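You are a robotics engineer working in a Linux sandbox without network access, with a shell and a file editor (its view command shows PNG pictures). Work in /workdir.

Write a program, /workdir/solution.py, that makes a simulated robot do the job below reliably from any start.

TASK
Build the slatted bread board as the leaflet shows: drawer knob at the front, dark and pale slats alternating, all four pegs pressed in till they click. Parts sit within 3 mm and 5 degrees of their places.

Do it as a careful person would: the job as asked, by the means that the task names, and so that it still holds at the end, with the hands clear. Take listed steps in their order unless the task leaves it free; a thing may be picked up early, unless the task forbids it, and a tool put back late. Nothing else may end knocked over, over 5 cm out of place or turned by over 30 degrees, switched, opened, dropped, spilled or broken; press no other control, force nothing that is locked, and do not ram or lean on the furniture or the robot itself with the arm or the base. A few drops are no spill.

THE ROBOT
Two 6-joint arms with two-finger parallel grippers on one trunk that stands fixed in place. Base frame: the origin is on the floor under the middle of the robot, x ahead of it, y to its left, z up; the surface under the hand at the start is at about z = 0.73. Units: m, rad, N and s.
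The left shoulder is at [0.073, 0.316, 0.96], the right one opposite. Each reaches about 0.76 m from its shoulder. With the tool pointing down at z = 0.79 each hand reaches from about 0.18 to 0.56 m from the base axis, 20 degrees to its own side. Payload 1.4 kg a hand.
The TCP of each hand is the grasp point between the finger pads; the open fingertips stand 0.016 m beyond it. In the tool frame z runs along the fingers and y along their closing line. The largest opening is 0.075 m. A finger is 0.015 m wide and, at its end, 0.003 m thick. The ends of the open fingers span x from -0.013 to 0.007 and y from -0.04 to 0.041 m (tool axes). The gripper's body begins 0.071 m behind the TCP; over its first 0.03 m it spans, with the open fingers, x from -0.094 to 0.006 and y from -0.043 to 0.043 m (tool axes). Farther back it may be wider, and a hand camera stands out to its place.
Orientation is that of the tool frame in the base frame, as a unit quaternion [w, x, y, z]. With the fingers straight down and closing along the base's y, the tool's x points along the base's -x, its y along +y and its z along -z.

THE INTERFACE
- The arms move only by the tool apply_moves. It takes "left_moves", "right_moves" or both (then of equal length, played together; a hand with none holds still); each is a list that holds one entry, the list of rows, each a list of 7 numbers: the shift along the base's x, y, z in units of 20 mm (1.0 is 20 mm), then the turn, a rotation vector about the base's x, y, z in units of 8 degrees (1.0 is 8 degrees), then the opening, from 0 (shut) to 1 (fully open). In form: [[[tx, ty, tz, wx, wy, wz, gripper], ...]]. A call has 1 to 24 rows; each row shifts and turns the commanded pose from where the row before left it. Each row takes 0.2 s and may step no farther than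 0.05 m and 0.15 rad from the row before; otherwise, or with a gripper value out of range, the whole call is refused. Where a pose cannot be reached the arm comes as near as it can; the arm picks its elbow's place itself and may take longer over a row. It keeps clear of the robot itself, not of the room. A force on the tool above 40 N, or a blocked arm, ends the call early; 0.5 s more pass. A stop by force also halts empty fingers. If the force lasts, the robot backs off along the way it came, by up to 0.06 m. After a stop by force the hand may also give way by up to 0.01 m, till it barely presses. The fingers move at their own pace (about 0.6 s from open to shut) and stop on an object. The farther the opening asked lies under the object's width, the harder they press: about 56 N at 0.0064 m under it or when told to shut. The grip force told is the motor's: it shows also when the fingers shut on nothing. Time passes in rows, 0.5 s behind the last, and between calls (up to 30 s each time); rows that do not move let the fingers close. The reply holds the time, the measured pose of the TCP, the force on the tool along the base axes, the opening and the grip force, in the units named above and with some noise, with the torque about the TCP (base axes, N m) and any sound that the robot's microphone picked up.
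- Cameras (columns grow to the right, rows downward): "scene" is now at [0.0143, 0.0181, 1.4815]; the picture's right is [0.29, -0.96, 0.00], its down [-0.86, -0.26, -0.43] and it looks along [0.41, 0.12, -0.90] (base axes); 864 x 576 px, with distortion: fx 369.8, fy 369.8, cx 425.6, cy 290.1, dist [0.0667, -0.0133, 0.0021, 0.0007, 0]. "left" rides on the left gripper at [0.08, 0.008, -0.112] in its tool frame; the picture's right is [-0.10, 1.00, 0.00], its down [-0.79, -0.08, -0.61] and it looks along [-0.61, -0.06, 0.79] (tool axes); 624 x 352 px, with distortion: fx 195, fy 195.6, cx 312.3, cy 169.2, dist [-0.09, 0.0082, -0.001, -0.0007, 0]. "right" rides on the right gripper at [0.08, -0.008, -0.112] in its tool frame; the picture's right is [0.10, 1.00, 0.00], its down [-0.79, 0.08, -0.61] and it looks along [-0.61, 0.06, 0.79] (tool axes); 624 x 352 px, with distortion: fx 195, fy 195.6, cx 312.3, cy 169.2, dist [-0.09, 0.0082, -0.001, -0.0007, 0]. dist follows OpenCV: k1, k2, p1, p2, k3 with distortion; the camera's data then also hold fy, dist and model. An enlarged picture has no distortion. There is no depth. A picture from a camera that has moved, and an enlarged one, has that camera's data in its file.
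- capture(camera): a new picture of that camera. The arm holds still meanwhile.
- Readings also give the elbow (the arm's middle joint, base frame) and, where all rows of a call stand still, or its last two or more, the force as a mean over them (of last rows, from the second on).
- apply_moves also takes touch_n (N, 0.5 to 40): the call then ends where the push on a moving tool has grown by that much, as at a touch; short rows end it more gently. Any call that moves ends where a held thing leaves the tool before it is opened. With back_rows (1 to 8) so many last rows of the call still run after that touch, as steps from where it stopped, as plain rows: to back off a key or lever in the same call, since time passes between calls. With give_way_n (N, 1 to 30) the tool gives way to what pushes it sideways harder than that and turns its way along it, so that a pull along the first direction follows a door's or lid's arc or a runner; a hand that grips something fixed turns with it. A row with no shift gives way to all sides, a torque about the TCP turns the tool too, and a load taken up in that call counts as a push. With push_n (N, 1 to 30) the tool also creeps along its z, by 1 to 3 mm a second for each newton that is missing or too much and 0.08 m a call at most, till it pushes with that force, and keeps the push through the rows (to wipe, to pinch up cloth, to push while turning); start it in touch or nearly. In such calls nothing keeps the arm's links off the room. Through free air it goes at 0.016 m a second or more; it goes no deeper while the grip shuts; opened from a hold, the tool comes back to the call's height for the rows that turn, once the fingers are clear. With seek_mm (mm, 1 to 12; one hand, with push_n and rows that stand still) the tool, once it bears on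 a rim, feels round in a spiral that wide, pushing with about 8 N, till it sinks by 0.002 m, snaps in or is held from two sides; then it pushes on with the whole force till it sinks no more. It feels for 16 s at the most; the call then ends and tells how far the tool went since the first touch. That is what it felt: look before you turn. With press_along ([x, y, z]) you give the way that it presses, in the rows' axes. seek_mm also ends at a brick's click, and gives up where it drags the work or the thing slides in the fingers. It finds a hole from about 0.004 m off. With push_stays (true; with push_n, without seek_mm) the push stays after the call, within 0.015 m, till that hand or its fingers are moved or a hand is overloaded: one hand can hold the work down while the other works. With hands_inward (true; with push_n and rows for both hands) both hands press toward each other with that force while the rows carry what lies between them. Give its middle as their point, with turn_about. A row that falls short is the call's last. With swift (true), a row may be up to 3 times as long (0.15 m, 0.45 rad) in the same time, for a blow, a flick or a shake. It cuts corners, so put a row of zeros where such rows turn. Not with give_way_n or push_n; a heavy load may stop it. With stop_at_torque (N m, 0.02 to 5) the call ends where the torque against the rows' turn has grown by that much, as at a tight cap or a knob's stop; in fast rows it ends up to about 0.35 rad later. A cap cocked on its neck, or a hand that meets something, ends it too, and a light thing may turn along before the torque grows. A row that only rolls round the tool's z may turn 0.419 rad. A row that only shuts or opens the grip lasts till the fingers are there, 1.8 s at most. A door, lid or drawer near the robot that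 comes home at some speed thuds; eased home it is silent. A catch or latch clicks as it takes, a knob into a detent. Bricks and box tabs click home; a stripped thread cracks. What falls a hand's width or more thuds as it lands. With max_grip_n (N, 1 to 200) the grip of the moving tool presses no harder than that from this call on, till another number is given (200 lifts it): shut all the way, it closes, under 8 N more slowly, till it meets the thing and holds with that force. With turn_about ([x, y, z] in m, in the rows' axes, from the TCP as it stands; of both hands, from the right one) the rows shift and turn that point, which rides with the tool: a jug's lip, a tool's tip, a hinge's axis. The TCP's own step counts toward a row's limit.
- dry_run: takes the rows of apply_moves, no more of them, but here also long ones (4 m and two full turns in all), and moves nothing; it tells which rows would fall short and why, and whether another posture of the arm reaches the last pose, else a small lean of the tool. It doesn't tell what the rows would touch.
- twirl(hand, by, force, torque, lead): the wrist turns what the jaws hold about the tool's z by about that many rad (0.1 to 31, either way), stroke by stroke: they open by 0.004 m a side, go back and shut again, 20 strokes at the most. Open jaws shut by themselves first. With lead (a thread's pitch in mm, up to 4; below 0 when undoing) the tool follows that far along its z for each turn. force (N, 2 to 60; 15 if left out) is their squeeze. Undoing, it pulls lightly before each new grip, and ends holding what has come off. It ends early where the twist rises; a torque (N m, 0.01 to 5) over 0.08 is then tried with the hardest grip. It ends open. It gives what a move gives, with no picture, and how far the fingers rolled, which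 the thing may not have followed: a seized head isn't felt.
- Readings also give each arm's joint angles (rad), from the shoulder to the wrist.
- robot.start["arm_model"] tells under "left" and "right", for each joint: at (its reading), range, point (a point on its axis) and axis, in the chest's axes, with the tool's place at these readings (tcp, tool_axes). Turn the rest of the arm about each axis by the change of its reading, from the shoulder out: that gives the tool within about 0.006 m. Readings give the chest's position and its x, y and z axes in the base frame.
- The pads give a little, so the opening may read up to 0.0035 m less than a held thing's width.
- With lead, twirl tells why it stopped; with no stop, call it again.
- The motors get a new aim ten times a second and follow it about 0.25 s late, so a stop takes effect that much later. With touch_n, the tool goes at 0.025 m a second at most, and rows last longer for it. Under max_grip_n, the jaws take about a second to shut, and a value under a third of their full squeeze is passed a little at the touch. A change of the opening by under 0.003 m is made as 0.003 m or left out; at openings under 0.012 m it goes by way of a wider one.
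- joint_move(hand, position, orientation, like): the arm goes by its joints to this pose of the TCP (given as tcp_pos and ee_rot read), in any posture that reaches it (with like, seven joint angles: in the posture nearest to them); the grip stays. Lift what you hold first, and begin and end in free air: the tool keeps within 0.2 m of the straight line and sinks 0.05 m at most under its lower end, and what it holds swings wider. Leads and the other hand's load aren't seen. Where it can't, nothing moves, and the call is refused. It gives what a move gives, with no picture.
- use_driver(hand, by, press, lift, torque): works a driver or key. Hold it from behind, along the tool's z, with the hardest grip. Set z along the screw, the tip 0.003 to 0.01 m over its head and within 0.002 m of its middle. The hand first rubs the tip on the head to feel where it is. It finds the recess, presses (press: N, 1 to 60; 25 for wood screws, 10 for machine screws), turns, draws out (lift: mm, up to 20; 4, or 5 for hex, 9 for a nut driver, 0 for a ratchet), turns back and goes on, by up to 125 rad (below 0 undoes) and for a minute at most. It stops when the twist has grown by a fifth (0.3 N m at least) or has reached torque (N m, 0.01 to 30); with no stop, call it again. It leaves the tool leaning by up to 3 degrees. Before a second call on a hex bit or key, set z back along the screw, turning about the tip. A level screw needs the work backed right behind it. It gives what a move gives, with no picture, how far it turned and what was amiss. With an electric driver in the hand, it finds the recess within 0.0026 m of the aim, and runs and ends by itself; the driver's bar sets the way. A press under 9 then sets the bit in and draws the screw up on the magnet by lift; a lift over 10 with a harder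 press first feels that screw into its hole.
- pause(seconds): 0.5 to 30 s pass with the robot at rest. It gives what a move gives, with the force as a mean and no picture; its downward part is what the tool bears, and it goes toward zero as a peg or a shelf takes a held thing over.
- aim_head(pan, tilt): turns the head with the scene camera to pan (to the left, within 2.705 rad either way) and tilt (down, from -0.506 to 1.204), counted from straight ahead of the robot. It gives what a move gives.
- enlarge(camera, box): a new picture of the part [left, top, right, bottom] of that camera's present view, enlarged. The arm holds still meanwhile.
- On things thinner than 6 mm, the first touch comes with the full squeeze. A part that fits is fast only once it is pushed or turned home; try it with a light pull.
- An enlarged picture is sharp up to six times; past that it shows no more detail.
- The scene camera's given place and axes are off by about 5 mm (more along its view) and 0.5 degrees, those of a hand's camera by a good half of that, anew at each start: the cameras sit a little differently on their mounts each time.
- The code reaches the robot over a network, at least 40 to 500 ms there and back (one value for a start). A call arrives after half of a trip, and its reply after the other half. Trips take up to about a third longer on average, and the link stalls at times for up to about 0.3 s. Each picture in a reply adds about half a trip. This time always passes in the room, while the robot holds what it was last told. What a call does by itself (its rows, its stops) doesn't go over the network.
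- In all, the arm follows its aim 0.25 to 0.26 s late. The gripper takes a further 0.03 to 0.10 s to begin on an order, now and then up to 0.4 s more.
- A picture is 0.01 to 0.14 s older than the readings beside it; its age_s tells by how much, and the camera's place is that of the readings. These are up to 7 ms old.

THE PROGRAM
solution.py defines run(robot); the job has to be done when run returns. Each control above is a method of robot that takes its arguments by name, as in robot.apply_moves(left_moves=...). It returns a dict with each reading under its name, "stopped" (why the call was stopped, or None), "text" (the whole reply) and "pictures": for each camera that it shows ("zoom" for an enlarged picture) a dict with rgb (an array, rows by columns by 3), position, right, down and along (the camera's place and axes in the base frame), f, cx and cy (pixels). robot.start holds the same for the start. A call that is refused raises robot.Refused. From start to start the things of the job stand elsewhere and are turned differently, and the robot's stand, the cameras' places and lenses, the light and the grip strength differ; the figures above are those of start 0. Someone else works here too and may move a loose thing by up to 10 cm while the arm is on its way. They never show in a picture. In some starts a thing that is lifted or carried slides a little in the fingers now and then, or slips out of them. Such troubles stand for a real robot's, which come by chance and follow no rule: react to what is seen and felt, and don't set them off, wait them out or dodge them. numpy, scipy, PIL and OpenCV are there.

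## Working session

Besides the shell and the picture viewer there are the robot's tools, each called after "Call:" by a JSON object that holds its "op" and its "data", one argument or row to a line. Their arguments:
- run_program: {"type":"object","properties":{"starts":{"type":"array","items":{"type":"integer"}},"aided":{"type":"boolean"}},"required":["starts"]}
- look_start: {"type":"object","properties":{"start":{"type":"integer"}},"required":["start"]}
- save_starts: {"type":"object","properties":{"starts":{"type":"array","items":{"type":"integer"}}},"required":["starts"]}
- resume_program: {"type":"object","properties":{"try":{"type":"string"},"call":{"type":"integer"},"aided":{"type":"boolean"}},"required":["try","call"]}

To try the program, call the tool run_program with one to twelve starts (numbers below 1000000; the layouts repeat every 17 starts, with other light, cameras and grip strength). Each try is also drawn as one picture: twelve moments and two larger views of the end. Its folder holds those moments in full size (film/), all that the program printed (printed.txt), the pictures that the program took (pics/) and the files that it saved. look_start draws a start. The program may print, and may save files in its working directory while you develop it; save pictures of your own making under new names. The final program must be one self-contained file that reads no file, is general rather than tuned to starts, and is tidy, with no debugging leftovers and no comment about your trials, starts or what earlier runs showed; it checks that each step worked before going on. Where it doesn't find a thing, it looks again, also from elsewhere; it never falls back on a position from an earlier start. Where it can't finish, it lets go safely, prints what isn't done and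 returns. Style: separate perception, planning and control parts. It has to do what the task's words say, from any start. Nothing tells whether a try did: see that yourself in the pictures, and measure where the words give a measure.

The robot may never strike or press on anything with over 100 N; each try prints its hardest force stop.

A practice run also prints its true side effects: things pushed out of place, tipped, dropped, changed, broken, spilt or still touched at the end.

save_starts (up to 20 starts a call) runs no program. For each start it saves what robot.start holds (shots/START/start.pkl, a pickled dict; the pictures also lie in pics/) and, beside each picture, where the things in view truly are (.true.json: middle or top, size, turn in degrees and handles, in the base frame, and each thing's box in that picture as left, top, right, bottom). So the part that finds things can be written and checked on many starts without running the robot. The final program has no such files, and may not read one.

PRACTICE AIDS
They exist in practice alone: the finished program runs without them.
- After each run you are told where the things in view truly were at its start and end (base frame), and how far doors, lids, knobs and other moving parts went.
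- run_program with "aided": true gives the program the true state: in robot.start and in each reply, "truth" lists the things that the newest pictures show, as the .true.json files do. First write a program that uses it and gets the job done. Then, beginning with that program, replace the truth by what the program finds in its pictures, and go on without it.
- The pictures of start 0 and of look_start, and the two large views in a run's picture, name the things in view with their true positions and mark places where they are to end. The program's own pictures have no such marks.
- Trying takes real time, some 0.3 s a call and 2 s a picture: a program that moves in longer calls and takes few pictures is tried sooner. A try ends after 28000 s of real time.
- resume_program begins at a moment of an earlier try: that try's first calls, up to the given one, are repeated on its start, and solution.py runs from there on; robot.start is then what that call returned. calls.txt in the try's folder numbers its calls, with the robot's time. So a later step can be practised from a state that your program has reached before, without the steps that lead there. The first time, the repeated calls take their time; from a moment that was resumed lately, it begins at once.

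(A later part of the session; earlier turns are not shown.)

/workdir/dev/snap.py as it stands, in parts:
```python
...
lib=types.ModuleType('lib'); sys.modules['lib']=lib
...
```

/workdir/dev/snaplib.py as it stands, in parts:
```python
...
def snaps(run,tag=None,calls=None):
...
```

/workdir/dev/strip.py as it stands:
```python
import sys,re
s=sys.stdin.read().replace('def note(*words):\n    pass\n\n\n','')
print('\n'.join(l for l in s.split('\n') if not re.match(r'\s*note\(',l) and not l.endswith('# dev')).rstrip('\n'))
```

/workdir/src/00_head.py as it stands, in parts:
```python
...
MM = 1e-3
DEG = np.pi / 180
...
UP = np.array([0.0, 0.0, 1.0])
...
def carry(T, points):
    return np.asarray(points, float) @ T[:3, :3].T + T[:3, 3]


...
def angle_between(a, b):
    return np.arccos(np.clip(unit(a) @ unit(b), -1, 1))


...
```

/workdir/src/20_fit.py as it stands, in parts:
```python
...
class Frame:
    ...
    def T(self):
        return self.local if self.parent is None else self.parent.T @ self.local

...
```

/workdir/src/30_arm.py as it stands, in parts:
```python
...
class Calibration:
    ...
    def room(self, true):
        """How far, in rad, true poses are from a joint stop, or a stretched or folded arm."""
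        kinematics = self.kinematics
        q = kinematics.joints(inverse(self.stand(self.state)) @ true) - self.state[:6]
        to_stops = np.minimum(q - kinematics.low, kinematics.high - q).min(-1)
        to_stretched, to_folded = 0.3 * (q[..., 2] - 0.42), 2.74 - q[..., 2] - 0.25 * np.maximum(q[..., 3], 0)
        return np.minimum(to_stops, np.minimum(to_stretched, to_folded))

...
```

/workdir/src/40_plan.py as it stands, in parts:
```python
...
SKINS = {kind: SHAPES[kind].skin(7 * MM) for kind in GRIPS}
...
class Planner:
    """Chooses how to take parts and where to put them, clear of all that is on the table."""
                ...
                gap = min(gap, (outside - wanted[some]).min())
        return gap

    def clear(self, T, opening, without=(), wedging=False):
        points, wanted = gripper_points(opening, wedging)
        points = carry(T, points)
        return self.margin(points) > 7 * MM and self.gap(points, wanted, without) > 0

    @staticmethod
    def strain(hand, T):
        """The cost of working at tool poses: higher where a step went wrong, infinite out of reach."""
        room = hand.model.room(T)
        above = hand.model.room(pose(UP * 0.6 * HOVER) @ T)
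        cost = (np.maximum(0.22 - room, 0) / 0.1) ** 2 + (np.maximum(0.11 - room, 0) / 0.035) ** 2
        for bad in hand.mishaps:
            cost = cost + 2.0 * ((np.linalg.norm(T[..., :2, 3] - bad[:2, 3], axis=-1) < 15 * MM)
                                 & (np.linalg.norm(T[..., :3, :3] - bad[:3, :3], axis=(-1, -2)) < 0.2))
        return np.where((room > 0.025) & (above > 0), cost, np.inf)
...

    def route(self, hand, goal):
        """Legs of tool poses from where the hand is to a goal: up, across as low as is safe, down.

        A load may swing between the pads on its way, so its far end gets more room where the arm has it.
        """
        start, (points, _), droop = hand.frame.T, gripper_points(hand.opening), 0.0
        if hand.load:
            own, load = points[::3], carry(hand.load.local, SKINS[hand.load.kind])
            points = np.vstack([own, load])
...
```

```bash
cd /workdir/dev; ls ../snaps | grep "^0" | grep pkl | tr '\n' ' '; cat > t60.py <<'EOF'
from snaplib import *
import lib,re,textwrap
old=open('/workdir/bak/src_021/40_plan.py').read()
a=old.index('    def route('); b=old.index('    @staticmethod\n    def sweep')
ns=dict(lib.__dict__); exec(textwrap.dedent(old[a:b]),ns); oldroute=ns['route']
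for run in sys.argv[1:]:
    for s in snaps(run,'route'):
        hand,goal=s.args
        if not hand.load: continue
        out=[]
        for f in (oldroute,Planner.route):
            t=time.time()
            try: legs=f(s.planner,hand,goal)
            except Setback: out.append('none'); continue
            A=np.array(legs[1]); pts=carry(hand.load.local,SKINS[hand.load.kind])
            gap=min(s.planner.gap(carry(T,pts),0,[hand.load]) for T in A)
            lean=max(angle_between(-T[:3,2],UP) for T in A)/DEG
            out.append('gap %4.0f room %.3f ztcp %.3f lean %2.0f n %2d t %.1f'%(gap/MM,hand.model.room(A).min(),A[:,2,3].max(),lean,len(A),time.time()-t))
        print(run[-3:],s.k,'%-6s'%hand.load.kind,hand.side[0],' | '.join(out),flush=True)
EOF
timeout 200 python3 t60.py 019_start160; pgrep -af snap.py
```

```text
010_start1.pkl 010_start11.pkl 010_start14.pkl 010_start15.pkl 010_start16.pkl 010_start3.pkl 010_start6.pkl 010_start7.pkl 010_start8.pkl 010_start9.pkl 012_start34.pkl 012_start35.pkl 012_start36.pkl 012_start37.pkl 012_start38.pkl 012_start39.pkl 012_start41.pkl 012_start43.pkl 012_start44.pkl 012_start45.pkl 012_start47.pkl 012_start50.pkl 013_start51.pkl 013_start52.pkl 013_start54.pkl 013_start55.pkl 013_start56.pkl 013_start57.pkl 013_start59.pkl 013_start60.pkl 013_start63.pkl 013_start64.pkl 013_start65.pkl 013_start66.pkl 015_start69.pkl 015_start74.pkl 015_start76.pkl 015_start81.pkl 015_start84.pkl 016_start105.pkl 017_start130p.pkl 017_start131p.pkl 017_start134p.pkl 018_start152p.pkl 019_start160.pkl 160 25 rail   l gap   14 room 0.164 ztcp 0.803 lean  5 n 31 t 0.2 | gap   39 room 0.145 ztcp 0.835 lean  5 n 31 t 2.2
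160 40 rail   l gap   16 room 0.173 ztcp 0.810 lean 11 n 15 t 0.1 | gap   45 room 0.158 ztcp 0.822 lean 11 n 15 t 0.9
160 61 rail   l gap   19 room 0.099 ztcp 0.822 lean 20 n 20 t 0.9 | gap   49 room 0.072 ztcp 0.852 lean 20 n 20 t 1.9
160 107 back   l gap   24 room 0.068 ztcp 0.855 lean 15 n 44 t 1.8 | gap   38 room 0.053 ztcp 0.870 lean 15 n 44 t 2.6
160 146 drawer r gap   15 room 0.083 ztcp 0.824 lean 21 n 21 t 0.2 | gap   58 room 0.085 ztcp 0.865 lean 21 n 21 t 2.3
160 179 dark   l gap   19 room 0.400 ztcp 0.842 lean 28 n 51 t 1.8 | gap   34 room 0.393 ztcp 0.857 lean 28 n 51 t 1.6
160 203 dark   l gap   19 room 0.364 ztcp 0.842 lean 28 n 52 t 0.9 | gap   34 room 0.355 ztcp 0.857 lean 28 n 52 t 2.0
160 226 dark   l gap   21 room 0.135 ztcp 0.841 lean 28 n 52 t 1.1 | gap   33 room 0.088 ztcp 0.856 lean 28 n 52 t 1.8
160 249 dark   l gap   20 room 0.138 ztcp 0.841 lean 28 n 24 t 0.8 | gap  118 room 0.115 ztcp 0.871 lean 28 n 24 t 1.6
4652 timeout 500 python3 snap.py 021_start166
```

```bash
cd /workdir/dev; pkill -f snap.py; (MAXK=206 timeout 280 python3 snap.py 021_start166 > tmp_a.txt 2>&1 &) ; timeout 250 python3 mock.py 0 012_start50 | tail -22
```

```text
  69 DRAG left 0.0 [ 18.6  -38.53  -0.    -0.    -0.     1.13]
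  90 MOVE back rail left 2.2 0 False w 16.0 p 15.0
  131 MOVE drawer right 3.3 0 False w 8.8 p 15.0
  170 MOVE dark slat 7 left 0.0 0 False w 12.0 p 0.0
  205 MOVE dark slat 5 left 0.0 0 False w 12.0 p 0.0
  244 MOVE dark slat 3 left 0.0 0 False w 12.0 p 0.0
  282 MOVE dark slat 1 left 0.0 0 False w 12.0 p 0.0
  326 MOVE pale slat 6 left 0.0 0 False w 12.0 p 0.0
  361 MOVE pale slat 4 left 0.0 0 False w 12.0 p 0.0
  400 MOVE pale slat 2 left 0.6 0 False w 12.0 p 5.0
  436 MOVE right keeper right 0.5 0 False w 24.0 p 5.0
  461 MOVE left keeper right 6.6 0 True w 24.0 p 0.0
  482 MOVE left keeper left 0.0 0 False w 24.0 p 0.0
  513 MOVE back right peg left 11.9 0 True w 8.0 p 85.0
  533 MOVE back right peg left 4.2 0 False w 16.0 p 50.0
  574 MOVE back left peg left 10.8 0 True w 16.0 p 65.0
  595 MOVE back left peg left 4.2 0 False w 16.0 p 50.0
  636 MOVE front right peg left 10.9 0 True w 16.0 p 105.0
  658 MOVE front right peg left 4.2 0 False w 16.0 p 50.0
  696 MOVE front left peg left 9.8 0 True w 16.0 p 85.0
  719 MOVE front left peg left 4.2 0 False w 16.0 p 50.0
012_start50 True sim 835 calls 340 cpu 73
```

```bash
cd /workdir; cat build.sh; ./build.sh; awk 'length>112' solution.py; python3 -m pyflakes solution.py 2>&1 | head; grep -n -i "note\|debug\|trial\|start [0-9]\|earlier run\|truth\|open(\|pickle\|imwrite\|print(" solution.py; sed -n 1,110p solution.py
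```

```text
#!/bin/bash
# usage: build.sh [dev [extra.py]]
cd /workdir
if [ "$1" = dev ]; then cat src/*.py dev/tail.py $2 > solution.py
else cat src/*.py | python3 dev/strip.py > solution.py; fi
python3 -c "compile(open('/workdir/solution.py').read(),'s','exec')"
python3.13: No module named pyflakes
884:        trials = [Body(kind, T) for T in poses]
885:        if not trials:
887:        shares = [self.settle(body) for body in trials]
889:                          for s, b in zip(shares, trials)])
890:        body, share = trials[best], shares[best]
1916:        trials = [(0.7, slat.local)]
1921:            trials.append((share - 0.03 * np.linalg.norm(fit.strayed() / spread(1, 0.6)), slat.local))
1922:        slat.local = max(trials, key=lambda trial: trial[0])[1]
1933:        trials = [t for t in itertools.product(range(-6, 7), range(-6, 7), range(-6, 7, 3))
1935:        for x, y, swing in sorted(trials, key=np.linalg.norm):
1969:        trials = []
1977:            trials.append((merit, wider, hand.frame.local))
1983:        merit, doubt, found = max(trials, key=lambda trial: trial[0])
2097:        def trial(z, lean):
2108:        trials = [trial(peg.local[2, 3], 2.5)]
2109:        trials += [trial(z * MM, 0.01) for z in range(PEG_Z, RAIL_TOP + 6, 3)]
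2110:        share, peg.local[2, 3] = max(trials)
2889:        print("Stopped, because %s. Not done: %s." % (self.trouble, ", ".join(left) or "the last check"))
2895:        print("The bread board is built, and all four pegs have clicked.")
"""Builds the slatted bread board with two arms.

Perception fits edge models of the kit to enlarged pictures, planning picks
reachable and collision-free grasps, control moves the soft arms in closed
loop, and the job at the end ties them together step by step.
"""
import itertools
import re
from collections import namedtuple

import cv2
import numpy as np
from scipy.ndimage import gaussian_filter1d
from scipy.spatial import ConvexHull

MM = 1e-3
DEG = np.pi / 180
TABLE_Z = 0.73
UP = np.array([0.0, 0.0, 1.0])


class Setback(Exception):
    """A step didn't go as planned."""


# ---------------------------------------------------------------------------
# Geometry
# ---------------------------------------------------------------------------

def rotation(vector):
    return cv2.Rodrigues(np.array(vector, float))[0]


def rotvec(R):
    return cv2.Rodrigues(np.ascontiguousarray(R[:3, :3]))[0].ravel()


def unit(v):
    v = np.asarray(v, float)
    return v / np.maximum(np.linalg.norm(v, axis=-1, keepdims=True), 1e-12)


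def pose(position=(0, 0, 0), R=None):
    T = np.eye(4)
    T[:3, 3] = position
    if R is not None:
        T[:3, :3] = R[:3, :3]
    return T


def flat_pose(x, y, z, yaw=0.0):
    return pose((x, y, z), rotation((0, 0, yaw)))


def turn(x=0.0, y=0.0, z=0.0):
    return pose(R=rotation((x, y, z)))


def inverse(T):
    return pose(-T[:3, :3].T @ T[:3, 3], T[:3, :3].T)


def carry(T, points):
    return np.asarray(points, float) @ T[:3, :3].T + T[:3, 3]


def nudge(six):
    return pose(six[:3], rotation(six[3:]))


def offset(A, B):
    """Shift and turn that lead from pose A to pose B, in A's axes."""
    D = inverse(A) @ B
    return np.r_[D[:3, 3], rotvec(D)]


def shifted(T, shift):
    return pose(shift) @ T


def yaw_of(T):
    return np.arctan2(T[1, 0] - T[0, 1], T[0, 0] + T[1, 1])


def angle_between(a, b):
    return np.arccos(np.clip(unit(a) @ unit(b), -1, 1))


def aligning(a, b):
    """The smallest rotation that takes direction a to direction b."""
    axis = np.cross(a, b)
    if np.linalg.norm(axis) < 1e-9:
        axis = np.cross(a, (0.6, 0.8, 0.1))
    return rotation(unit(axis) * angle_between(a, b))


def from_quaternion(q):
    w, v = q[0], np.array(q[1:], float)
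    return rotation(unit(v) * 2 * np.arctan2(np.linalg.norm(v), w))


def spread(shift, angle):
    """Standard deviations of a pose: mm and degrees, one or three of each."""
    return np.r_[np.broadcast_to(shift, 3) * MM, np.broadcast_to(angle, 3) * DEG]


# ---------------------------------------------------------------------------
# Shapes of the kit and of the gripper (mm; z up from the underside)
# ---------------------------------------------------------------------------
```

```bash
cd /workdir; grep -n "guess" src/*.py | head -20; grep -n "trial" src/*.py; python3 - <<'EOF'
import ast,re,collections
s=open('solution.py').read(); t=ast.parse(s)
cnt=collections.Counter(re.findall(r'[A-Za-z_][A-Za-z_0-9]*',s))
names=set()
for n in ast.walk(t):
    if isinstance(n,(ast.FunctionDef,ast.ClassDef)): names.add(n.name)
    if isinstance(n,ast.Name) and isinstance(n.ctx,ast.Store): names.add(n.id)
    if isinstance(n,ast.Attribute) and isinstance(n.ctx,ast.Store): names.add(n.attr)
print([n for n in names if cnt[n]==1])
# locals assigned but never read
for f in ast.walk(t):
    if isinstance(f,ast.FunctionDef):
        st={n.id for n in ast.walk(f) if isinstance(n,ast.Name) and isinstance(n.ctx,ast.Store)}|{a.arg for a in f.args.args}
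        ld={n.id for n in ast.walk(f) if isinstance(n,ast.Name) and isinstance(n.ctx,ast.Load)}
        u=st-ld-{'_','self'}
        if u: print(f.name,u)
EOF
cat dev/tmp_a.txt; pgrep -af snap.py
```

```text
src/25_find.py:221:            found += self.try_poses(kind, self.guesses(kind, plane, x, y, yaw), least)
src/25_find.py:278:    def guesses(self, kind, plane, x, y, yaw):
src/25_find.py:261:        trials = [Body(kind, T) for T in poses]
src/25_find.py:262:        if not trials:
src/25_find.py:264:        shares = [self.settle(body) for body in trials]
src/25_find.py:266:                          for s, b in zip(shares, trials)])
src/25_find.py:267:        body, share = trials[best], shares[best]
src/55_eyes.py:134:        trials = [(0.7, slat.local)]
src/55_eyes.py:140:            trials.append((share - 0.03 * np.linalg.norm(fit.strayed() / spread(1, 0.6)), slat.local))
src/55_eyes.py:141:        slat.local = max(trials, key=lambda trial: trial[0])[1]
src/55_eyes.py:152:        trials = [t for t in itertools.product(range(-6, 7), range(-6, 7), range(-6, 7, 3))
src/55_eyes.py:154:        for x, y, swing in sorted(trials, key=np.linalg.norm):
src/55_eyes.py:190:        trials = []
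src/55_eyes.py:198:            trials.append((merit, wider, hand.frame.local))
src/55_eyes.py:206:        merit, doubt, found = max(trials, key=lambda trial: trial[0])
src/55_eyes.py:326:        def trial(z, lean):
src/55_eyes.py:337:        trials = [trial(peg.local[2, 3], 2.5)]
src/55_eyes.py:338:        trials += [trial(z * MM, 0.01) for z in range(PEG_Z, RAIL_TOP + 6, 3)]
src/55_eyes.py:339:        share, peg.local[2, 3] = max(trials)
['run']
by_way_of {'j'}
021_start166 140 206 467
```

```bash
cd /workdir; grep -n "candidate\|fits\b" src/25_find.py src/55_eyes.py | head; sed -i 's/\btrials\b/options/g; s/\btrial\b/option/g' src/25_find.py src/55_eyes.py; sed -i 's/def option(z, lean)/def fit_at(z, lean)/; s/\[option(peg.local/[fit_at(peg.local/; s/\[option(z \* MM/[fit_at(z * MM/' src/55_eyes.py; grep -n "option" src/25_find.py src/55_eyes.py; diff <(sed 's/\btrials\b/options/g; s/\btrial\b/option/g' bak/src_021/25_find.py) src/25_find.py; grep -c "\boptions\?\b" bak/src_021/25_find.py bak/src_021/55_eyes.py; cd dev; timeout 200 python3 t60.py 021_start166
```

```text
src/25_find.py:261:        options = [Body(kind, T) for T in poses]
src/25_find.py:262:        if not options:
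src/25_find.py:264:        shares = [self.settle(body) for body in options]
src/25_find.py:266:                          for s, b in zip(shares, options)])
src/25_find.py:267:        body, share = options[best], shares[best]
src/55_eyes.py:134:        options = [(0.7, slat.local)]
src/55_eyes.py:140:            options.append((share - 0.03 * np.linalg.norm(fit.strayed() / spread(1, 0.6)), slat.local))
src/55_eyes.py:141:        slat.local = max(options, key=lambda option: option[0])[1]
src/55_eyes.py:152:        options = [t for t in itertools.product(range(-6, 7), range(-6, 7), range(-6, 7, 3))
src/55_eyes.py:154:        for x, y, swing in sorted(options, key=np.linalg.norm):
src/55_eyes.py:190:        options = []
src/55_eyes.py:198:            options.append((merit, wider, hand.frame.local))
src/55_eyes.py:206:        merit, doubt, found = max(options, key=lambda option: option[0])
src/55_eyes.py:337:        options = [fit_at(peg.local[2, 3], 2.5)]
src/55_eyes.py:338:        options += [fit_at(z * MM, 0.01) for z in range(PEG_Z, RAIL_TOP + 6, 3)]
src/55_eyes.py:339:        share, peg.local[2, 3] = max(options)
bak/src_021/25_find.py:0
bak/src_021/55_eyes.py:0
166 25 rail   r gap   23 room 0.180 ztcp 0.803 lean  5 n 20 t 0.5 | gap   41 room 0.181 ztcp 0.821 lean  5 n 20 t 1.4
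166 40 rail   r gap   16 room 0.167 ztcp 0.796 lean 20 n 20 t 0.2 | gap   45 room 0.153 ztcp 0.822 lean 20 n 20 t 1.0
166 62 rail   r gap   19 room 0.104 ztcp 0.823 lean 30 n 20 t 0.8 | gap   49 room 0.083 ztcp 0.853 lean 30 n 20 t 1.7
166 117 back   l gap   22 room 0.051 ztcp 0.855 lean 38 n 43 t 1.2 | gap   37 room 0.043 ztcp 0.870 lean 38 n 43 t 1.7
166 150 drawer r gap   16 room 0.181 ztcp 0.829 lean 10 n 21 t 0.2 | gap   42 room 0.181 ztcp 0.853 lean 10 n 21 t 1.9
166 182 dark   l gap   19 room 0.245 ztcp 0.842 lean 36 n 23 t 0.7 | gap  119 room 0.244 ztcp 0.872 lean 36 n 23 t 1.4
166 204 dark   l gap   20 room 0.325 ztcp 0.840 lean 33 n 24 t 0.7 | gap  118 room 0.324 ztcp 0.870 lean 33 n 24 t 1.5
```

```bash
cd /workdir; ./build.sh; awk 'length>112' solution.py; cp -r src bak/src_022; cp solution.py bak/solution_022.py; pgrep -af "python3 (snap|mock|t6)"; grep -c "" solution.py; tail -12 solution.py; python3 -c "import solution; print('ok')"
```

```text
2897
                    continue
        left = [spot.name for spot in itertools.chain(*STEPS) if spot.name not in self.checked]
        left += ["pressing the " + spot.name for spot in STEPS[-1] if spot.name not in self.clicked]
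        print("Stopped, because %s. Not done: %s." % (self.trouble, ", ".join(left) or "the last check"))


def run(robot):
    job = Job(robot)
    if job.work():
        print("The bread board is built, and all four pegs have clicked.")
    else:
        job.give_up()
ok
```

Call:
{"op": "run_program", "data": {
  "starts": [176,177,178,179,180,181,182,183,184,185],
  "aided": false
}}

```text
start 176: the program ran to its end; ended at 1183 s after 650 calls; force stops 0; side effects: none; picture: runs/022_start176/film.png
truly, at the start (base frame, m): bread board base middle [0.49, 0.01, 0.741], turned -92.0 degrees; notched rail middle [0.324, -0.049, 0.752], turned -179.0 degrees; notched rail middle [0.401, -0.221, 0.755], turned -94.0 degrees; back rail middle [0.598, 0.37, 0.755], turned -90.0 degrees; crumb drawer middle [0.391, -0.353, 0.755], turned -94.0 degrees; dark slat middle [0.308, 0.37, 0.752], turned -90.0 degrees; pale slat middle [0.472, 0.37, 0.752], turned -90.0 degrees; dark slat middle [0.349, 0.37, 0.752], turned -90.0 degrees; pale slat middle [0.39, 0.37, 0.752], turned -90.0 degrees; dark slat middle [0.431, 0.37, 0.752], turned -90.0 degrees; pale slat middle [0.554, 0.37, 0.752], turned -90.0 degrees; dark slat middle [0.513, 0.37, 0.752], turned -90.0 degrees; keeper strip middle [0.542, -0.294, 0.75], turned -4.0 degrees; keeper strip middle [0.592, -0.297, 0.75], turned -4.0 degrees; locking peg middle [0.33, 0.21, 0.769], turned -90.0 degrees; locking peg middle [0.4, 0.21, 0.769], turned -90.0 degrees
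truly, at the end (base frame, m): bread board base middle [0.403, 0.025, 0.741], turned -90.0 degrees; notched rail middle [0.403, -0.063, 0.761], turned 90.0 degrees; notched rail middle [0.402, 0.113, 0.761], turned -90.0 degrees; back rail middle [0.505, 0.026, 0.761], turned 90.0 degrees; crumb drawer middle [0.384, 0.025, 0.761], turned -89.0 degrees; dark slat middle [0.481, 0.026, 0.772], turned 90.0 degrees; pale slat middle [0.403, 0.025, 0.772], turned -90.0 degrees; dark slat middle [0.429, 0.026, 0.772], turned -90.0 degrees; pale slat middle [0.455, 0.025, 0.772], turned 90.0 degrees; dark slat middle [0.377, 0.025, 0.772], turned -90.0 degrees; pale slat middle [0.351, 0.025, 0.772], turned -90.0 degrees; dark slat middle [0.324, 0.026, 0.772], turned -90.0 degrees; keeper strip middle [0.403, -0.063, 0.782], turned 90.0 degrees; keeper strip middle [0.402, 0.113, 0.782], turned -90.0 degrees; locking peg middle [0.501, -0.063, 0.768], turned 177.0 degrees; locking peg middle [0.501, 0.113, 0.768], turned -59.0 degrees
The bread board is built, and all four pegs have clicked.

start 177: the program ran to its end; ended at 1126 s after 632 calls; force stops 0; side effects: none; picture: runs/022_start177/film.png
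truly, at the start (base frame, m): bread board base middle [0.503, 0.141, 0.741], turned -90.0 degrees; notched rail middle [0.398, -0.052, 0.755], turned -90.0 degrees; notched rail middle [0.398, -0.118, 0.755], turned -90.0 degrees; back rail middle [0.606, 0.483, 0.755], turned -90.0 degrees; crumb drawer middle [0.398, -0.25, 0.755], turned -90.0 degrees; dark slat middle [0.316, 0.483, 0.752], turned -90.0 degrees; pale slat middle [0.48, 0.483, 0.752], turned -90.0 degrees; dark slat middle [0.357, 0.483, 0.752], turned -90.0 degrees; pale slat middle [0.398, 0.483, 0.752], turned -90.0 degrees; dark slat middle [0.439, 0.483, 0.752], turned -90.0 degrees; pale slat middle [0.562, 0.483, 0.752], turned -90.0 degrees; dark slat middle [0.521, 0.483, 0.752], turned -90.0 degrees; keeper strip middle [0.544, -0.18, 0.75], turned 0.0 degrees; keeper strip middle [0.594, -0.18, 0.75], turned 0.0 degrees; locking peg middle [0.338, 0.323, 0.769], turned -90.0 degrees; locking peg middle [0.422, 0.314, 0.744], turned 49.0 degrees
truly, at the end (base frame, m): bread board base middle [0.405, 0.13, 0.741], turned -89.0 degrees; notched rail middle [0.403, 0.218, 0.761], turned -89.0 degrees; notched rail middle [0.407, 0.042, 0.761], turned 91.0 degrees; back rail middle [0.507, 0.133, 0.761], turned 91.0 degrees; crumb drawer middle [0.388, 0.131, 0.761], turned -89.0 degrees; dark slat middle [0.483, 0.132, 0.772], turned 91.0 degrees; pale slat middle [0.405, 0.13, 0.772], turned 91.0 degrees; dark slat middle [0.431, 0.131, 0.772], turned 91.0 degrees; pale slat middle [0.457, 0.132, 0.772], turned 91.0 degrees; dark slat middle [0.378, 0.13, 0.772], turned 91.0 degrees; pale slat middle [0.353, 0.13, 0.772], turned -89.0 degrees; dark slat middle [0.327, 0.129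, 0.772], turned -89.0 degrees; keeper strip middle [0.407, 0.042, 0.782], turned -89.0 degrees; keeper strip middle [0.403, 0.218, 0.782], turned 91.0 degrees; locking peg middle [0.505, 0.044, 0.768], turned -159.0 degrees; locking peg middle [0.309, 0.04, 0.768], turned 153.0 degrees
The bread board is built, and all four pegs have clicked.

start 178: the program ran to its end; ended at 1086 s after 631 calls; force stops 0; side effects: none; picture: runs/022_start178/film.png
truly, at the start (base frame, m): bread board base middle [0.436, 0.058, 0.741], turned -88.0 degrees; notched rail middle [0.259, 0.01, 0.752], turned 1.0 degrees; notched rail middle [0.354, -0.172, 0.755], turned -95.0 degrees; back rail middle [0.548, 0.42, 0.755], turned -90.0 degrees; crumb drawer middle [0.343, -0.303, 0.755], turned -95.0 degrees; dark slat middle [0.258, 0.42, 0.752], turned -90.0 degrees; pale slat middle [0.422, 0.42, 0.752], turned -90.0 degrees; dark slat middle [0.299, 0.42, 0.752], turned -90.0 degrees; pale slat middle [0.34, 0.42, 0.752], turned -90.0 degrees; dark slat middle [0.381, 0.42, 0.752], turned -90.0 degrees; pale slat middle [0.504, 0.42, 0.752], turned -90.0 degrees; dark slat middle [0.463, 0.42, 0.752], turned -90.0 degrees; keeper strip middle [0.495, -0.245, 0.75], turned -5.0 degrees; keeper strip middle [0.545, -0.249, 0.75], turned -5.0 degrees; locking peg middle [0.28, 0.26, 0.769], turned -90.0 degrees; locking peg middle [0.35, 0.26, 0.769], turned -90.0 degrees
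truly, at the end (base frame, m): bread board base middle [0.396, 0.065, 0.741], turned -91.0 degrees; notched rail middle [0.394, -0.023, 0.761], turned 89.0 degrees; notched rail middle [0.397, 0.153, 0.761], turned -91.0 degrees; back rail middle [0.498, 0.063, 0.761], turned 89.0 degrees; crumb drawer middle [0.378, 0.065, 0.761], turned -91.0 degrees; dark slat middle [0.474, 0.063, 0.772], turned 89.0 degrees; pale slat middle [0.396, 0.066, 0.772], turned -91.0 degrees; dark slat middle [0.422, 0.065, 0.772], turned 89.0 degrees; pale slat middle [0.448, 0.065, 0.772], turned 89.0 degrees; dark slat middle [0.37, 0.066, 0.772], turned 89.0 degrees; pale slat middle [0.344, 0.065, 0.772], turned -91.0 degrees; dark slat middle [0.318, 0.067, 0.772], turned -91.0 degrees; keeper strip middle [0.394, -0.023, 0.782], turned 89.0 degrees; keeper strip middle [0.397, 0.153, 0.782], turned -91.0 degrees; locking peg middle [0.495, 0.152, 0.768], turned -161.0 degrees; locking peg middle [0.296, -0.021, 0.768], turned -90.0 degrees
The bread board is built, and all four pegs have clicked.

start 179: the program ran to its end; ended at 1031 s after 625 calls; force stops 0; side effects: none; picture: runs/022_start179/film.png
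truly, at the start (base frame, m): bread board base middle [0.446, 0.089, 0.741], turned -92.0 degrees; notched rail middle [0.258, 0.076, 0.747], turned 179.0 degrees; notched rail middle [0.352, -0.168, 0.755], turned -90.0 degrees; back rail middle [0.548, 0.42, 0.755], turned -90.0 degrees; crumb drawer middle [0.351, -0.3, 0.755], turned -90.0 degrees; dark slat middle [0.258, 0.42, 0.752], turned -90.0 degrees; pale slat middle [0.422, 0.42, 0.752], turned -90.0 degrees; dark slat middle [0.299, 0.42, 0.752], turned -90.0 degrees; pale slat middle [0.34, 0.42, 0.752], turned -90.0 degrees; dark slat middle [0.381, 0.42, 0.752], turned -90.0 degrees; pale slat middle [0.504, 0.42, 0.752], turned -90.0 degrees; dark slat middle [0.463, 0.42, 0.752], turned -90.0 degrees; keeper strip middle [0.498, -0.23, 0.75], turned 0.0 degrees; keeper strip middle [0.548, -0.23, 0.75], turned 0.0 degrees; locking peg middle [0.28, 0.26, 0.769], turned -90.0 degrees; locking peg middle [0.35, 0.26, 0.769], turned -90.0 degrees
truly, at the end (base frame, m): bread board base middle [0.396, 0.069, 0.741], turned -88.0 degrees; notched rail middle [0.398, -0.019, 0.761], turned 92.0 degrees; notched rail middle [0.393, 0.157, 0.761], turned -88.0 degrees; back rail middle [0.498, 0.071, 0.761], turned 92.0 degrees; crumb drawer middle [0.377, 0.069, 0.761], turned -88.0 degrees; dark slat middle [0.474, 0.071, 0.772], turned 92.0 degrees; pale slat middle [0.396, 0.069, 0.772], turned -88.0 degrees; dark slat middle [0.422, 0.07, 0.772], turned 92.0 degrees; pale slat middle [0.448, 0.07, 0.772], turned 92.0 degrees; dark slat middle [0.37, 0.067, 0.772], turned 91.0 degrees; pale slat middle [0.344, 0.068, 0.772], turned -88.0 degrees; dark slat middle [0.317, 0.067, 0.772], turned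 -88.0 degrees; keeper strip middle [0.398, -0.019, 0.782], turned 92.0 degrees; keeper strip middle [0.394, 0.157, 0.782], turned -88.0 degrees; locking peg middle [0.496, -0.017, 0.768], turned 162.0 degrees; locking peg middle [0.491, 0.159, 0.768], turned -88.0 degrees
The bread board is built, and all four pegs have clicked.

start 180: the program ran to its end; ended at 1200 s after 660 calls; force stops 0; side effects: none; picture: runs/022_start180/film.png
truly, at the start (base frame, m): bread board base middle [0.489, 0.031, 0.741], turned -92.0 degrees; notched rail middle [0.378, -0.142, 0.755], turned -90.0 degrees; notched rail middle [0.377, -0.208, 0.755], turned -90.0 degrees; back rail middle [0.598, 0.37, 0.755], turned -90.0 degrees; crumb drawer middle [0.377, -0.34, 0.755], turned -90.0 degrees; dark slat middle [0.308, 0.37, 0.752], turned -90.0 degrees; pale slat middle [0.472, 0.37, 0.752], turned -90.0 degrees; dark slat middle [0.349, 0.37, 0.752], turned -90.0 degrees; pale slat middle [0.39, 0.37, 0.752], turned -90.0 degrees; dark slat middle [0.431, 0.37, 0.752], turned -90.0 degrees; pale slat middle [0.554, 0.37, 0.752], turned -90.0 degrees; dark slat middle [0.513, 0.37, 0.752], turned -90.0 degrees; keeper strip middle [0.523, -0.27, 0.75], turned 0.0 degrees; keeper strip middle [0.573, -0.27, 0.75], turned 0.0 degrees; locking peg middle [0.352, 0.191, 0.744], turned -83.0 degrees; locking peg middle [0.397, 0.195, 0.744], turned -10.0 degrees
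truly, at the end (base frame, m): bread board base middle [0.399, 0.03, 0.741], turned -89.0 degrees; notched rail middle [0.398, 0.118, 0.761], turned -89.0 degrees; notched rail middle [0.401, -0.058, 0.761], turned 91.0 degrees; back rail middle [0.502, 0.031, 0.761], turned 91.0 degrees; crumb drawer middle [0.382, 0.03, 0.761], turned -89.0 degrees; dark slat middle [0.477, 0.032, 0.772], turned 91.0 degrees; pale slat middle [0.4, 0.03, 0.772], turned -89.0 degrees; dark slat middle [0.425, 0.031, 0.772], turned -89.0 degrees; pale slat middle [0.452, 0.031, 0.772], turned -89.0 degrees; dark slat middle [0.374, 0.03, 0.772], turned -89.0 degrees; pale slat middle [0.347, 0.03, 0.772], turned -89.0 degrees; dark slat middle [0.321, 0.029, 0.772], turned -89.0 degrees; keeper strip middle [0.4, -0.058, 0.782], turned 91.0 degrees; keeper strip middle [0.398, 0.117, 0.782], turned -89.0 degrees; locking peg middle [0.496, 0.119, 0.768], turned -119.0 degrees; locking peg middle [0.303, -0.06, 0.768], turned 52.0 degrees
The bread board is built, and all four pegs have clicked.

start 181: the program ran to its end; ended at 173 s after 74 calls; force stops 0; side effects: none; picture: runs/022_start181/film.png
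truly, at the start (base frame, m): bread board base middle [0.453, -0.024, 0.741], turned -93.0 degrees; notched rail middle [0.323, -0.205, 0.755], turned -90.0 degrees; notched rail middle [0.323, -0.271, 0.755], turned -90.0 degrees; back rail middle [0.548, 0.32, 0.755], turned -90.0 degrees; crumb drawer middle [0.317, -0.397, 0.755], turned 92.0 degrees; dark slat middle [0.258, 0.32, 0.752], turned -90.0 degrees; pale slat middle [0.422, 0.32, 0.752], turned -90.0 degrees; dark slat middle [0.299, 0.32, 0.752], turned -90.0 degrees; pale slat middle [0.34, 0.32, 0.752], turned -90.0 degrees; dark slat middle [0.381, 0.32, 0.752], turned -90.0 degrees; pale slat middle [0.504, 0.32, 0.752], turned -90.0 degrees; dark slat middle [0.463, 0.32, 0.752], turned -90.0 degrees; keeper strip middle [0.47, -0.332, 0.75], turned 0.0 degrees; keeper strip middle [0.52, -0.332, 0.75], turned 0.0 degrees; locking peg middle [0.28, 0.16, 0.769], turned -90.0 degrees; locking peg middle [0.35, 0.16, 0.769], turned -90.0 degrees
truly, at the end (base frame, m): bread board base middle [0.453, -0.024, 0.741], turned -93.0 degrees; notched rail middle [0.438, 0.03, 0.761], turned -113.0 degrees; notched rail middle [0.323, -0.271, 0.755], turned -90.0 degrees; back rail middle [0.548, 0.32, 0.755], turned -90.0 degrees; crumb drawer middle [0.317, -0.397, 0.755], turned 92.0 degrees; dark slat middle [0.258, 0.32, 0.752], turned -90.0 degrees; pale slat middle [0.422, 0.32, 0.752], turned -90.0 degrees; dark slat middle [0.299, 0.32, 0.752], turned -90.0 degrees; pale slat middle [0.34, 0.32, 0.752], turned -90.0 degrees; dark slat middle [0.381, 0.32, 0.752], turned -90.0 degrees; pale slat middle [0.504, 0.32, 0.752], turned -90.0 degrees; dark slat middle [0.463, 0.32, 0.752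], turned -90.0 degrees; keeper strip middle [0.47, -0.332, 0.75], turned 0.0 degrees; keeper strip middle [0.52, -0.332, 0.75], turned 0.0 degrees; locking peg middle [0.28, 0.16, 0.769], turned -90.0 degrees; locking peg middle [0.35, 0.16, 0.769], turned -90.0 degrees
Stopped, because no way was found to fit the right rail. Not done: right rail, left rail, back rail, drawer, dark slat 7, dark slat 5, dark slat 3, dark slat 1, pale slat 6, pale slat 4, pale slat 2, right keeper, left keeper, back right peg, back left peg, front right peg, front left peg, pressing the back right peg, pressing the back left peg, pressing the front right peg, pressing the front left peg.

start 182: the program ran to its end; ended at 1260 s after 662 calls; force stops 0; side effects: none; picture: runs/022_start182/film.png
truly, at the start (base frame, m): bread board base middle [0.46, 0.079, 0.741], turned -94.0 degrees; notched rail middle [0.329, -0.098, 0.755], turned -90.0 degrees; notched rail middle [0.329, -0.164, 0.755], turned -90.0 degrees; back rail middle [0.548, 0.42, 0.755], turned -90.0 degrees; crumb drawer middle [0.328, -0.296, 0.755], turned -90.0 degrees; dark slat middle [0.258, 0.42, 0.752], turned -90.0 degrees; pale slat middle [0.422, 0.42, 0.752], turned -90.0 degrees; dark slat middle [0.299, 0.42, 0.752], turned -90.0 degrees; pale slat middle [0.34, 0.42, 0.752], turned -90.0 degrees; dark slat middle [0.381, 0.42, 0.752], turned -90.0 degrees; pale slat middle [0.504, 0.42, 0.752], turned -90.0 degrees; dark slat middle [0.463, 0.42, 0.752], turned -90.0 degrees; keeper strip middle [0.474, -0.226, 0.75], turned 0.0 degrees; keeper strip middle [0.524, -0.226, 0.75], turned 0.0 degrees; locking peg middle [0.28, 0.26, 0.769], turned -90.0 degrees;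 locking peg middle [0.359, 0.28, 0.744], turned 136.0 degrees
truly, at the end (base frame, m): bread board base middle [0.406, 0.072, 0.741], turned -89.0 degrees; notched rail middle [0.404, 0.159, 0.761], turned -88.0 degrees; notched rail middle [0.408, -0.017, 0.761], turned 91.0 degrees; back rail middle [0.508, 0.074, 0.761], turned 91.0 degrees; crumb drawer middle [0.387, 0.071, 0.761], turned -88.0 degrees; dark slat middle [0.484, 0.073, 0.772], turned 91.0 degrees; pale slat middle [0.406, 0.071, 0.772], turned -89.0 degrees; dark slat middle [0.432, 0.072, 0.772], turned 91.0 degrees; pale slat middle [0.458, 0.072, 0.772], turned 91.0 degrees; dark slat middle [0.38, 0.07, 0.772], turned 91.0 degrees; pale slat middle [0.354, 0.07, 0.772], turned -89.0 degrees; dark slat middle [0.328, 0.07, 0.772], turned -89.0 degrees; keeper strip middle [0.408, -0.017, 0.782], turned -89.0 degrees; keeper strip middle [0.404, 0.16, 0.782], turned 91.0 degrees; locking peg middle [0.506, -0.014, 0.768], turned -38.0 degrees; locking peg middle [0.306, 0.157, 0.769], turned 100.0 degrees
The bread board is built, and all four pegs have clicked.

start 183: the program ran to its end; ended at 1043 s after 619 calls; force stops 0; side effects: none; picture: runs/022_start183/film.png
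truly, at the start (base frame, m): bread board base middle [0.544, -0.02, 0.741], turned -82.0 degrees; notched rail middle [0.431, -0.205, 0.755], turned -86.0 degrees; notched rail middle [0.435, -0.271, 0.755], turned -86.0 degrees; back rail middle [0.649, 0.331, 0.755], turned -89.0 degrees; crumb drawer middle [0.444, -0.403, 0.755], turned -86.0 degrees; dark slat middle [0.359, 0.325, 0.752], turned -89.0 degrees; pale slat middle [0.523, 0.329, 0.752], turned -89.0 degrees; dark slat middle [0.4, 0.326, 0.752], turned -89.0 degrees; pale slat middle [0.441, 0.327, 0.752], turned -89.0 degrees; dark slat middle [0.482, 0.328, 0.752], turned -89.0 degrees; pale slat middle [0.605, 0.33, 0.752], turned -89.0 degrees; dark slat middle [0.564, 0.329, 0.752], turned -89.0 degrees; keeper strip middle [0.585, -0.323, 0.75], turned 4.0 degrees; keeper strip middle [0.635, -0.32, 0.75], turned 4.0 degrees; locking peg middle [0.385, 0.165, 0.769], turned -89.0 degrees; locking peg middle [0.455, 0.167, 0.769], turned -89.0 degrees
truly, at the end (base frame, m): bread board base middle [0.404, -0.026, 0.741], turned -85.0 degrees; notched rail middle [0.411, -0.114, 0.761], turned 95.0 degrees; notched rail middle [0.397, 0.062, 0.761], turned -86.0 degrees; back rail middle [0.506, -0.018, 0.761], turned 95.0 degrees; crumb drawer middle [0.385, -0.026, 0.761], turned -85.0 degrees; dark slat middle [0.482, -0.019, 0.772], turned -85.0 degrees; pale slat middle [0.404, -0.026, 0.772], turned 95.0 degrees; dark slat middle [0.43, -0.024, 0.772], turned -85.0 degrees; pale slat middle [0.456, -0.022, 0.772], turned -85.0 degrees; dark slat middle [0.378, -0.028, 0.772], turned -85.0 degrees; pale slat middle [0.352, -0.03, 0.772], turned -85.0 degrees; dark slat middle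 [0.327, -0.031, 0.772], turned -85.0 degrees; keeper strip middle [0.411, -0.113, 0.782], turned 94.0 degrees; keeper strip middle [0.397, 0.062, 0.782], turned 94.0 degrees; locking peg middle [0.509, -0.106, 0.768], turned -86.0 degrees; locking peg middle [0.495, 0.07, 0.768], turned -54.0 degrees
The bread board is built, and all four pegs have clicked.

start 184: the program ran to its end; ended at 986 s after 634 calls; force stops 0; side effects: none; picture: runs/022_start184/film.png
truly, at the start (base frame, m): bread board base middle [0.448, 0.069, 0.741], turned -94.0 degrees; notched rail middle [0.354, -0.09, 0.755], turned -91.0 degrees; notched rail middle [0.352, -0.156, 0.755], turned -91.0 degrees; back rail middle [0.546, 0.425, 0.755], turned -91.0 degrees; crumb drawer middle [0.349, -0.288, 0.755], turned -91.0 degrees; dark slat middle [0.256, 0.431, 0.752], turned -91.0 degrees; pale slat middle [0.42, 0.428, 0.752], turned -91.0 degrees; dark slat middle [0.297, 0.43, 0.752], turned -91.0 degrees; pale slat middle [0.338, 0.429, 0.752], turned -91.0 degrees; dark slat middle [0.379, 0.429, 0.752], turned -91.0 degrees; pale slat middle [0.502, 0.426, 0.752], turned -91.0 degrees; dark slat middle [0.461, 0.427, 0.752], turned -91.0 degrees; keeper strip middle [0.497, -0.221, 0.75], turned -1.0 degrees; keeper strip middle [0.547, -0.222, 0.75], turned -1.0 degrees; locking peg middle [0.275, 0.27, 0.769], turned -91.0 degrees; locking peg middle [0.345, 0.269, 0.769], turned -91.0 degrees
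truly, at the end (base frame, m): bread board base middle [0.404, 0.08, 0.741], turned -90.0 degrees; notched rail middle [0.405, 0.168, 0.761], turned -90.0 degrees; notched rail middle [0.404, -0.008, 0.761], turned 90.0 degrees; back rail middle [0.506, 0.08, 0.761], turned 90.0 degrees; crumb drawer middle [0.386, 0.08, 0.761], turned -90.0 degrees; dark slat middle [0.482, 0.08, 0.772], turned 90.0 degrees; pale slat middle [0.405, 0.08, 0.772], turned 90.0 degrees; dark slat middle [0.431, 0.079, 0.772], turned 90.0 degrees; pale slat middle [0.457, 0.079, 0.772], turned 90.0 degrees; dark slat middle [0.379, 0.079, 0.772], turned 90.0 degrees; pale slat middle [0.352, 0.08, 0.772], turned -90.0 degrees; dark slat middle [0.326, 0.079, 0.772], turned 90.0 degrees; keeper strip middle [0.404, -0.008, 0.782], turned -90.0 degrees; keeper strip middle [0.404, 0.168, 0.783], turned 90.0 degrees; locking peg middle [0.502, 0.168, 0.768], turned -132.0 degrees; locking peg middle [0.502, -0.008, 0.768], turned -61.0 degrees
The bread board is built, and all four pegs have clicked.

start 185: the program ran to its end; ended at 1167 s after 689 calls; force stops 0; side effects: none; picture: runs/022_start185/film.png
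truly, at the start (base frame, m): bread board base middle [0.45, 0.031, 0.741], turned -92.0 degrees; notched rail middle [0.333, -0.147, 0.755], turned -92.0 degrees; notched rail middle [0.331, -0.213, 0.755], turned -92.0 degrees; back rail middle [0.546, 0.381, 0.755], turned -89.0 degrees; crumb drawer middle [0.327, -0.345, 0.755], turned -92.0 degrees; dark slat middle [0.256, 0.376, 0.752], turned -89.0 degrees; pale slat middle [0.42, 0.379, 0.752], turned -89.0 degrees; dark slat middle [0.297, 0.377, 0.752], turned -89.0 degrees; pale slat middle [0.338, 0.377, 0.752], turned -89.0 degrees; dark slat middle [0.379, 0.378, 0.752], turned -89.0 degrees; pale slat middle [0.502, 0.38, 0.752], turned -89.0 degrees; dark slat middle [0.461, 0.379, 0.752], turned -89.0 degrees; keeper strip middle [0.475, -0.28, 0.75], turned -2.0 degrees; keeper strip middle [0.525, -0.281, 0.75], turned -2.0 degrees; locking peg middle [0.281, 0.238, 0.744], turned -176.0 degrees; locking peg middle [0.351, 0.218, 0.769], turned -89.0 degrees
truly, at the end (base frame, m): bread board base middle [0.395, 0.052, 0.741], turned -88.0 degrees; notched rail middle [0.398, -0.036, 0.761], turned 92.0 degrees; notched rail middle [0.392, 0.14, 0.761], turned -88.0 degrees; back rail middle [0.497, 0.055, 0.761], turned 92.0 degrees; crumb drawer middle [0.376, 0.052, 0.761], turned -88.0 degrees; dark slat middle [0.473, 0.055, 0.772], turned 92.0 degrees; pale slat middle [0.395, 0.052, 0.772], turned -88.0 degrees; dark slat middle [0.421, 0.053, 0.772], turned -88.0 degrees; pale slat middle [0.447, 0.053, 0.772], turned -88.0 degrees; dark slat middle [0.369, 0.051, 0.772], turned -88.0 degrees; pale slat middle [0.343, 0.05, 0.772], turned -88.0 degrees; dark slat middle [0.317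, 0.049, 0.772], turned -88.0 degrees; keeper strip middle [0.398, -0.036, 0.782], turned 92.0 degrees; keeper strip middle [0.392, 0.14, 0.782], turned 92.0 degrees; locking peg middle [0.3, -0.039, 0.768], turned 32.0 degrees; locking peg middle [0.496, -0.033, 0.768], turned -180.0 degrees
The bread board is built, and all four pegs have clicked.
```

View /workdir/runs/022_start181/film.png

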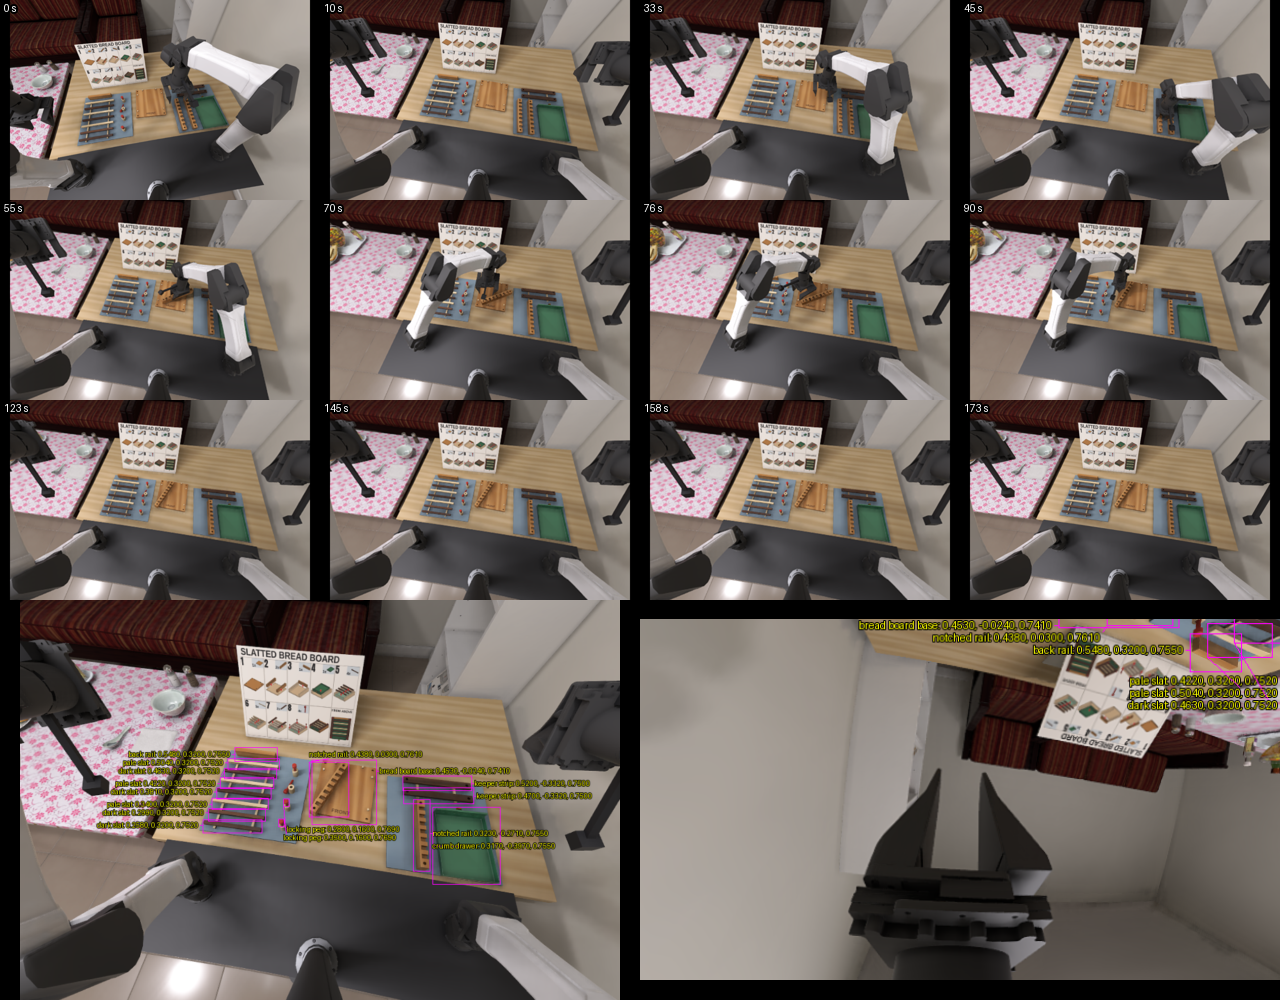

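```bash
cd /workdir; cut -c1-170 runs/022_start181/calls.txt; ls runs/022_start181 runs/022_start181/pics runs/022_start181/film | head -150
```

```text
1 0.9 s apply_moves
2 4.1 s apply_moves
3 5.0 s apply_moves
4 8.0 s apply_moves
5 9.4 s aim_head
6 9.6 s capture
7 9.9 s enlarge
8 11.4 s enlarge
9 11.7 s enlarge
10 12.1 s enlarge
11 12.5 s enlarge
12 33.4 s apply_moves
13 33.6 s enlarge
14 34.9 s enlarge
15 35.2 s enlarge
16 38.7 s apply_moves
17 38.9 s enlarge
18 42.2 s apply_moves
19 42.5 s enlarge
20 44.5 s apply_moves
21 44.8 s enlarge
22 46.7 s apply_moves
23 48.4 s apply_moves
24 50.3 s apply_moves
25 50.5 s enlarge
26 55.4 s apply_moves
27 55.6 s enlarge
28 56.8 s apply_moves
29 58.5 s apply_moves
30 60.0 s apply_moves
31 61.7 s apply_moves
32 66.0 s apply_moves
33 70.1 s apply_moves
34 70.3 s enlarge
35 71.3 s enlarge
36 71.8 s enlarge
37 75.5 s apply_moves
38 75.7 s enlarge
39 78.1 s apply_moves
40 78.3 s enlarge
41 80.1 s apply_moves
42 80.3 s enlarge
43 82.3 s apply_moves
44 83.5 s apply_moves
45 85.5 s apply_moves
46 85.7 s enlarge
47 90.1 s apply_moves
48 91.1 s apply_moves
49 92.6 s apply_moves
50 96.5 s apply_moves
51 96.8 s enlarge
52 97.2 s enlarge
53 97.5 s enlarge
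54 97.9 s enlarge
55 122.6 s enlarge
56 122.9 s enlarge
57 123.4 s enlarge
58 123.7 s enlarge
59 133.3 s enlarge
60 133.6 s enlarge
61 134.0 s enlarge
62 134.3 s enlarge
63 145.5 s enlarge
64 145.8 s enlarge
65 146.2 s enlarge
66 146.5 s enlarge
67 158.4 s enlarge
68 158.8 s enlarge
69 159.1 s enlarge
70 159.5 s enlarge
71 171.5 s enlarge
72 171.9 s enlarge
73 172.2 s enlarge
74 172.6 s enlarge
runs/022_start181:
calls.txt
film
film.png
pics
printed.txt
solution.py

runs/022_start181/film:
00_0s.png
01_10s.png
02_33s.png
03_45s.png
04_55s.png
05_70s.png
06_76s.png
07_90s.png
08_123s.png
09_145s.png
10_158s.png
11_173s.png

runs/022_start181/pics:
000_left.json
000_left.png
000_right.json
000_right.png
000_scene.json
000_scene.png
007_scene.json
007_scene.png
008_zoom.json
008_zoom.png
009_zoom.json
009_zoom.png
010_zoom.json
010_zoom.png
011_zoom.json
011_zoom.png
012_zoom.json
012_zoom.png
015_zoom.json
015_zoom.png
016_zoom.json
016_zoom.png
017_zoom.json
017_zoom.png
020_zoom.json
020_zoom.png
022_zoom.json
022_zoom.png
025_zoom.json
025_zoom.png
030_zoom.json
030_zoom.png
033_zoom.json
033_zoom.png
042_zoom.json
042_zoom.png
043_zoom.json
043_zoom.png
044_zoom.json
044_zoom.png
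047_zoom.json
047_zoom.png
049_zoom.json
049_zoom.png
051_zoom.json
051_zoom.png
056_zoom.json
056_zoom.png
063_zoom.json
063_zoom.png
064_zoom.json
064_zoom.png
065_zoom.json
065_zoom.png
066_zoom.json
066_zoom.png
067_zoom.json
067_zoom.png
069_zoom.json
069_zoom.png
070_zoom.json
070_zoom.png
071_zoom.json
071_zoom.png
072_zoom.json
072_zoom.png
074_zoom.json
074_zoom.png
075_zoom.json
075_zoom.png
076_zoom.json
076_zoom.png
077_zoom.json
077_zoom.png
079_zoom.json
079_zoom.png
080_zoom.json
080_zoom.png
081_zoom.json
081_zoom.png
082_zoom.json
082_zoom.png
084_zoom.json
084_zoom.png
085_zoom.json
085_zoom.png
086_zoom.json
086_zoom.png
087_zoom.json
087_zoom.png
089_zoom.json
089_zoom.png
090_zoom.json
090_zoom.png
091_zoom.json
091_zoom.png
```

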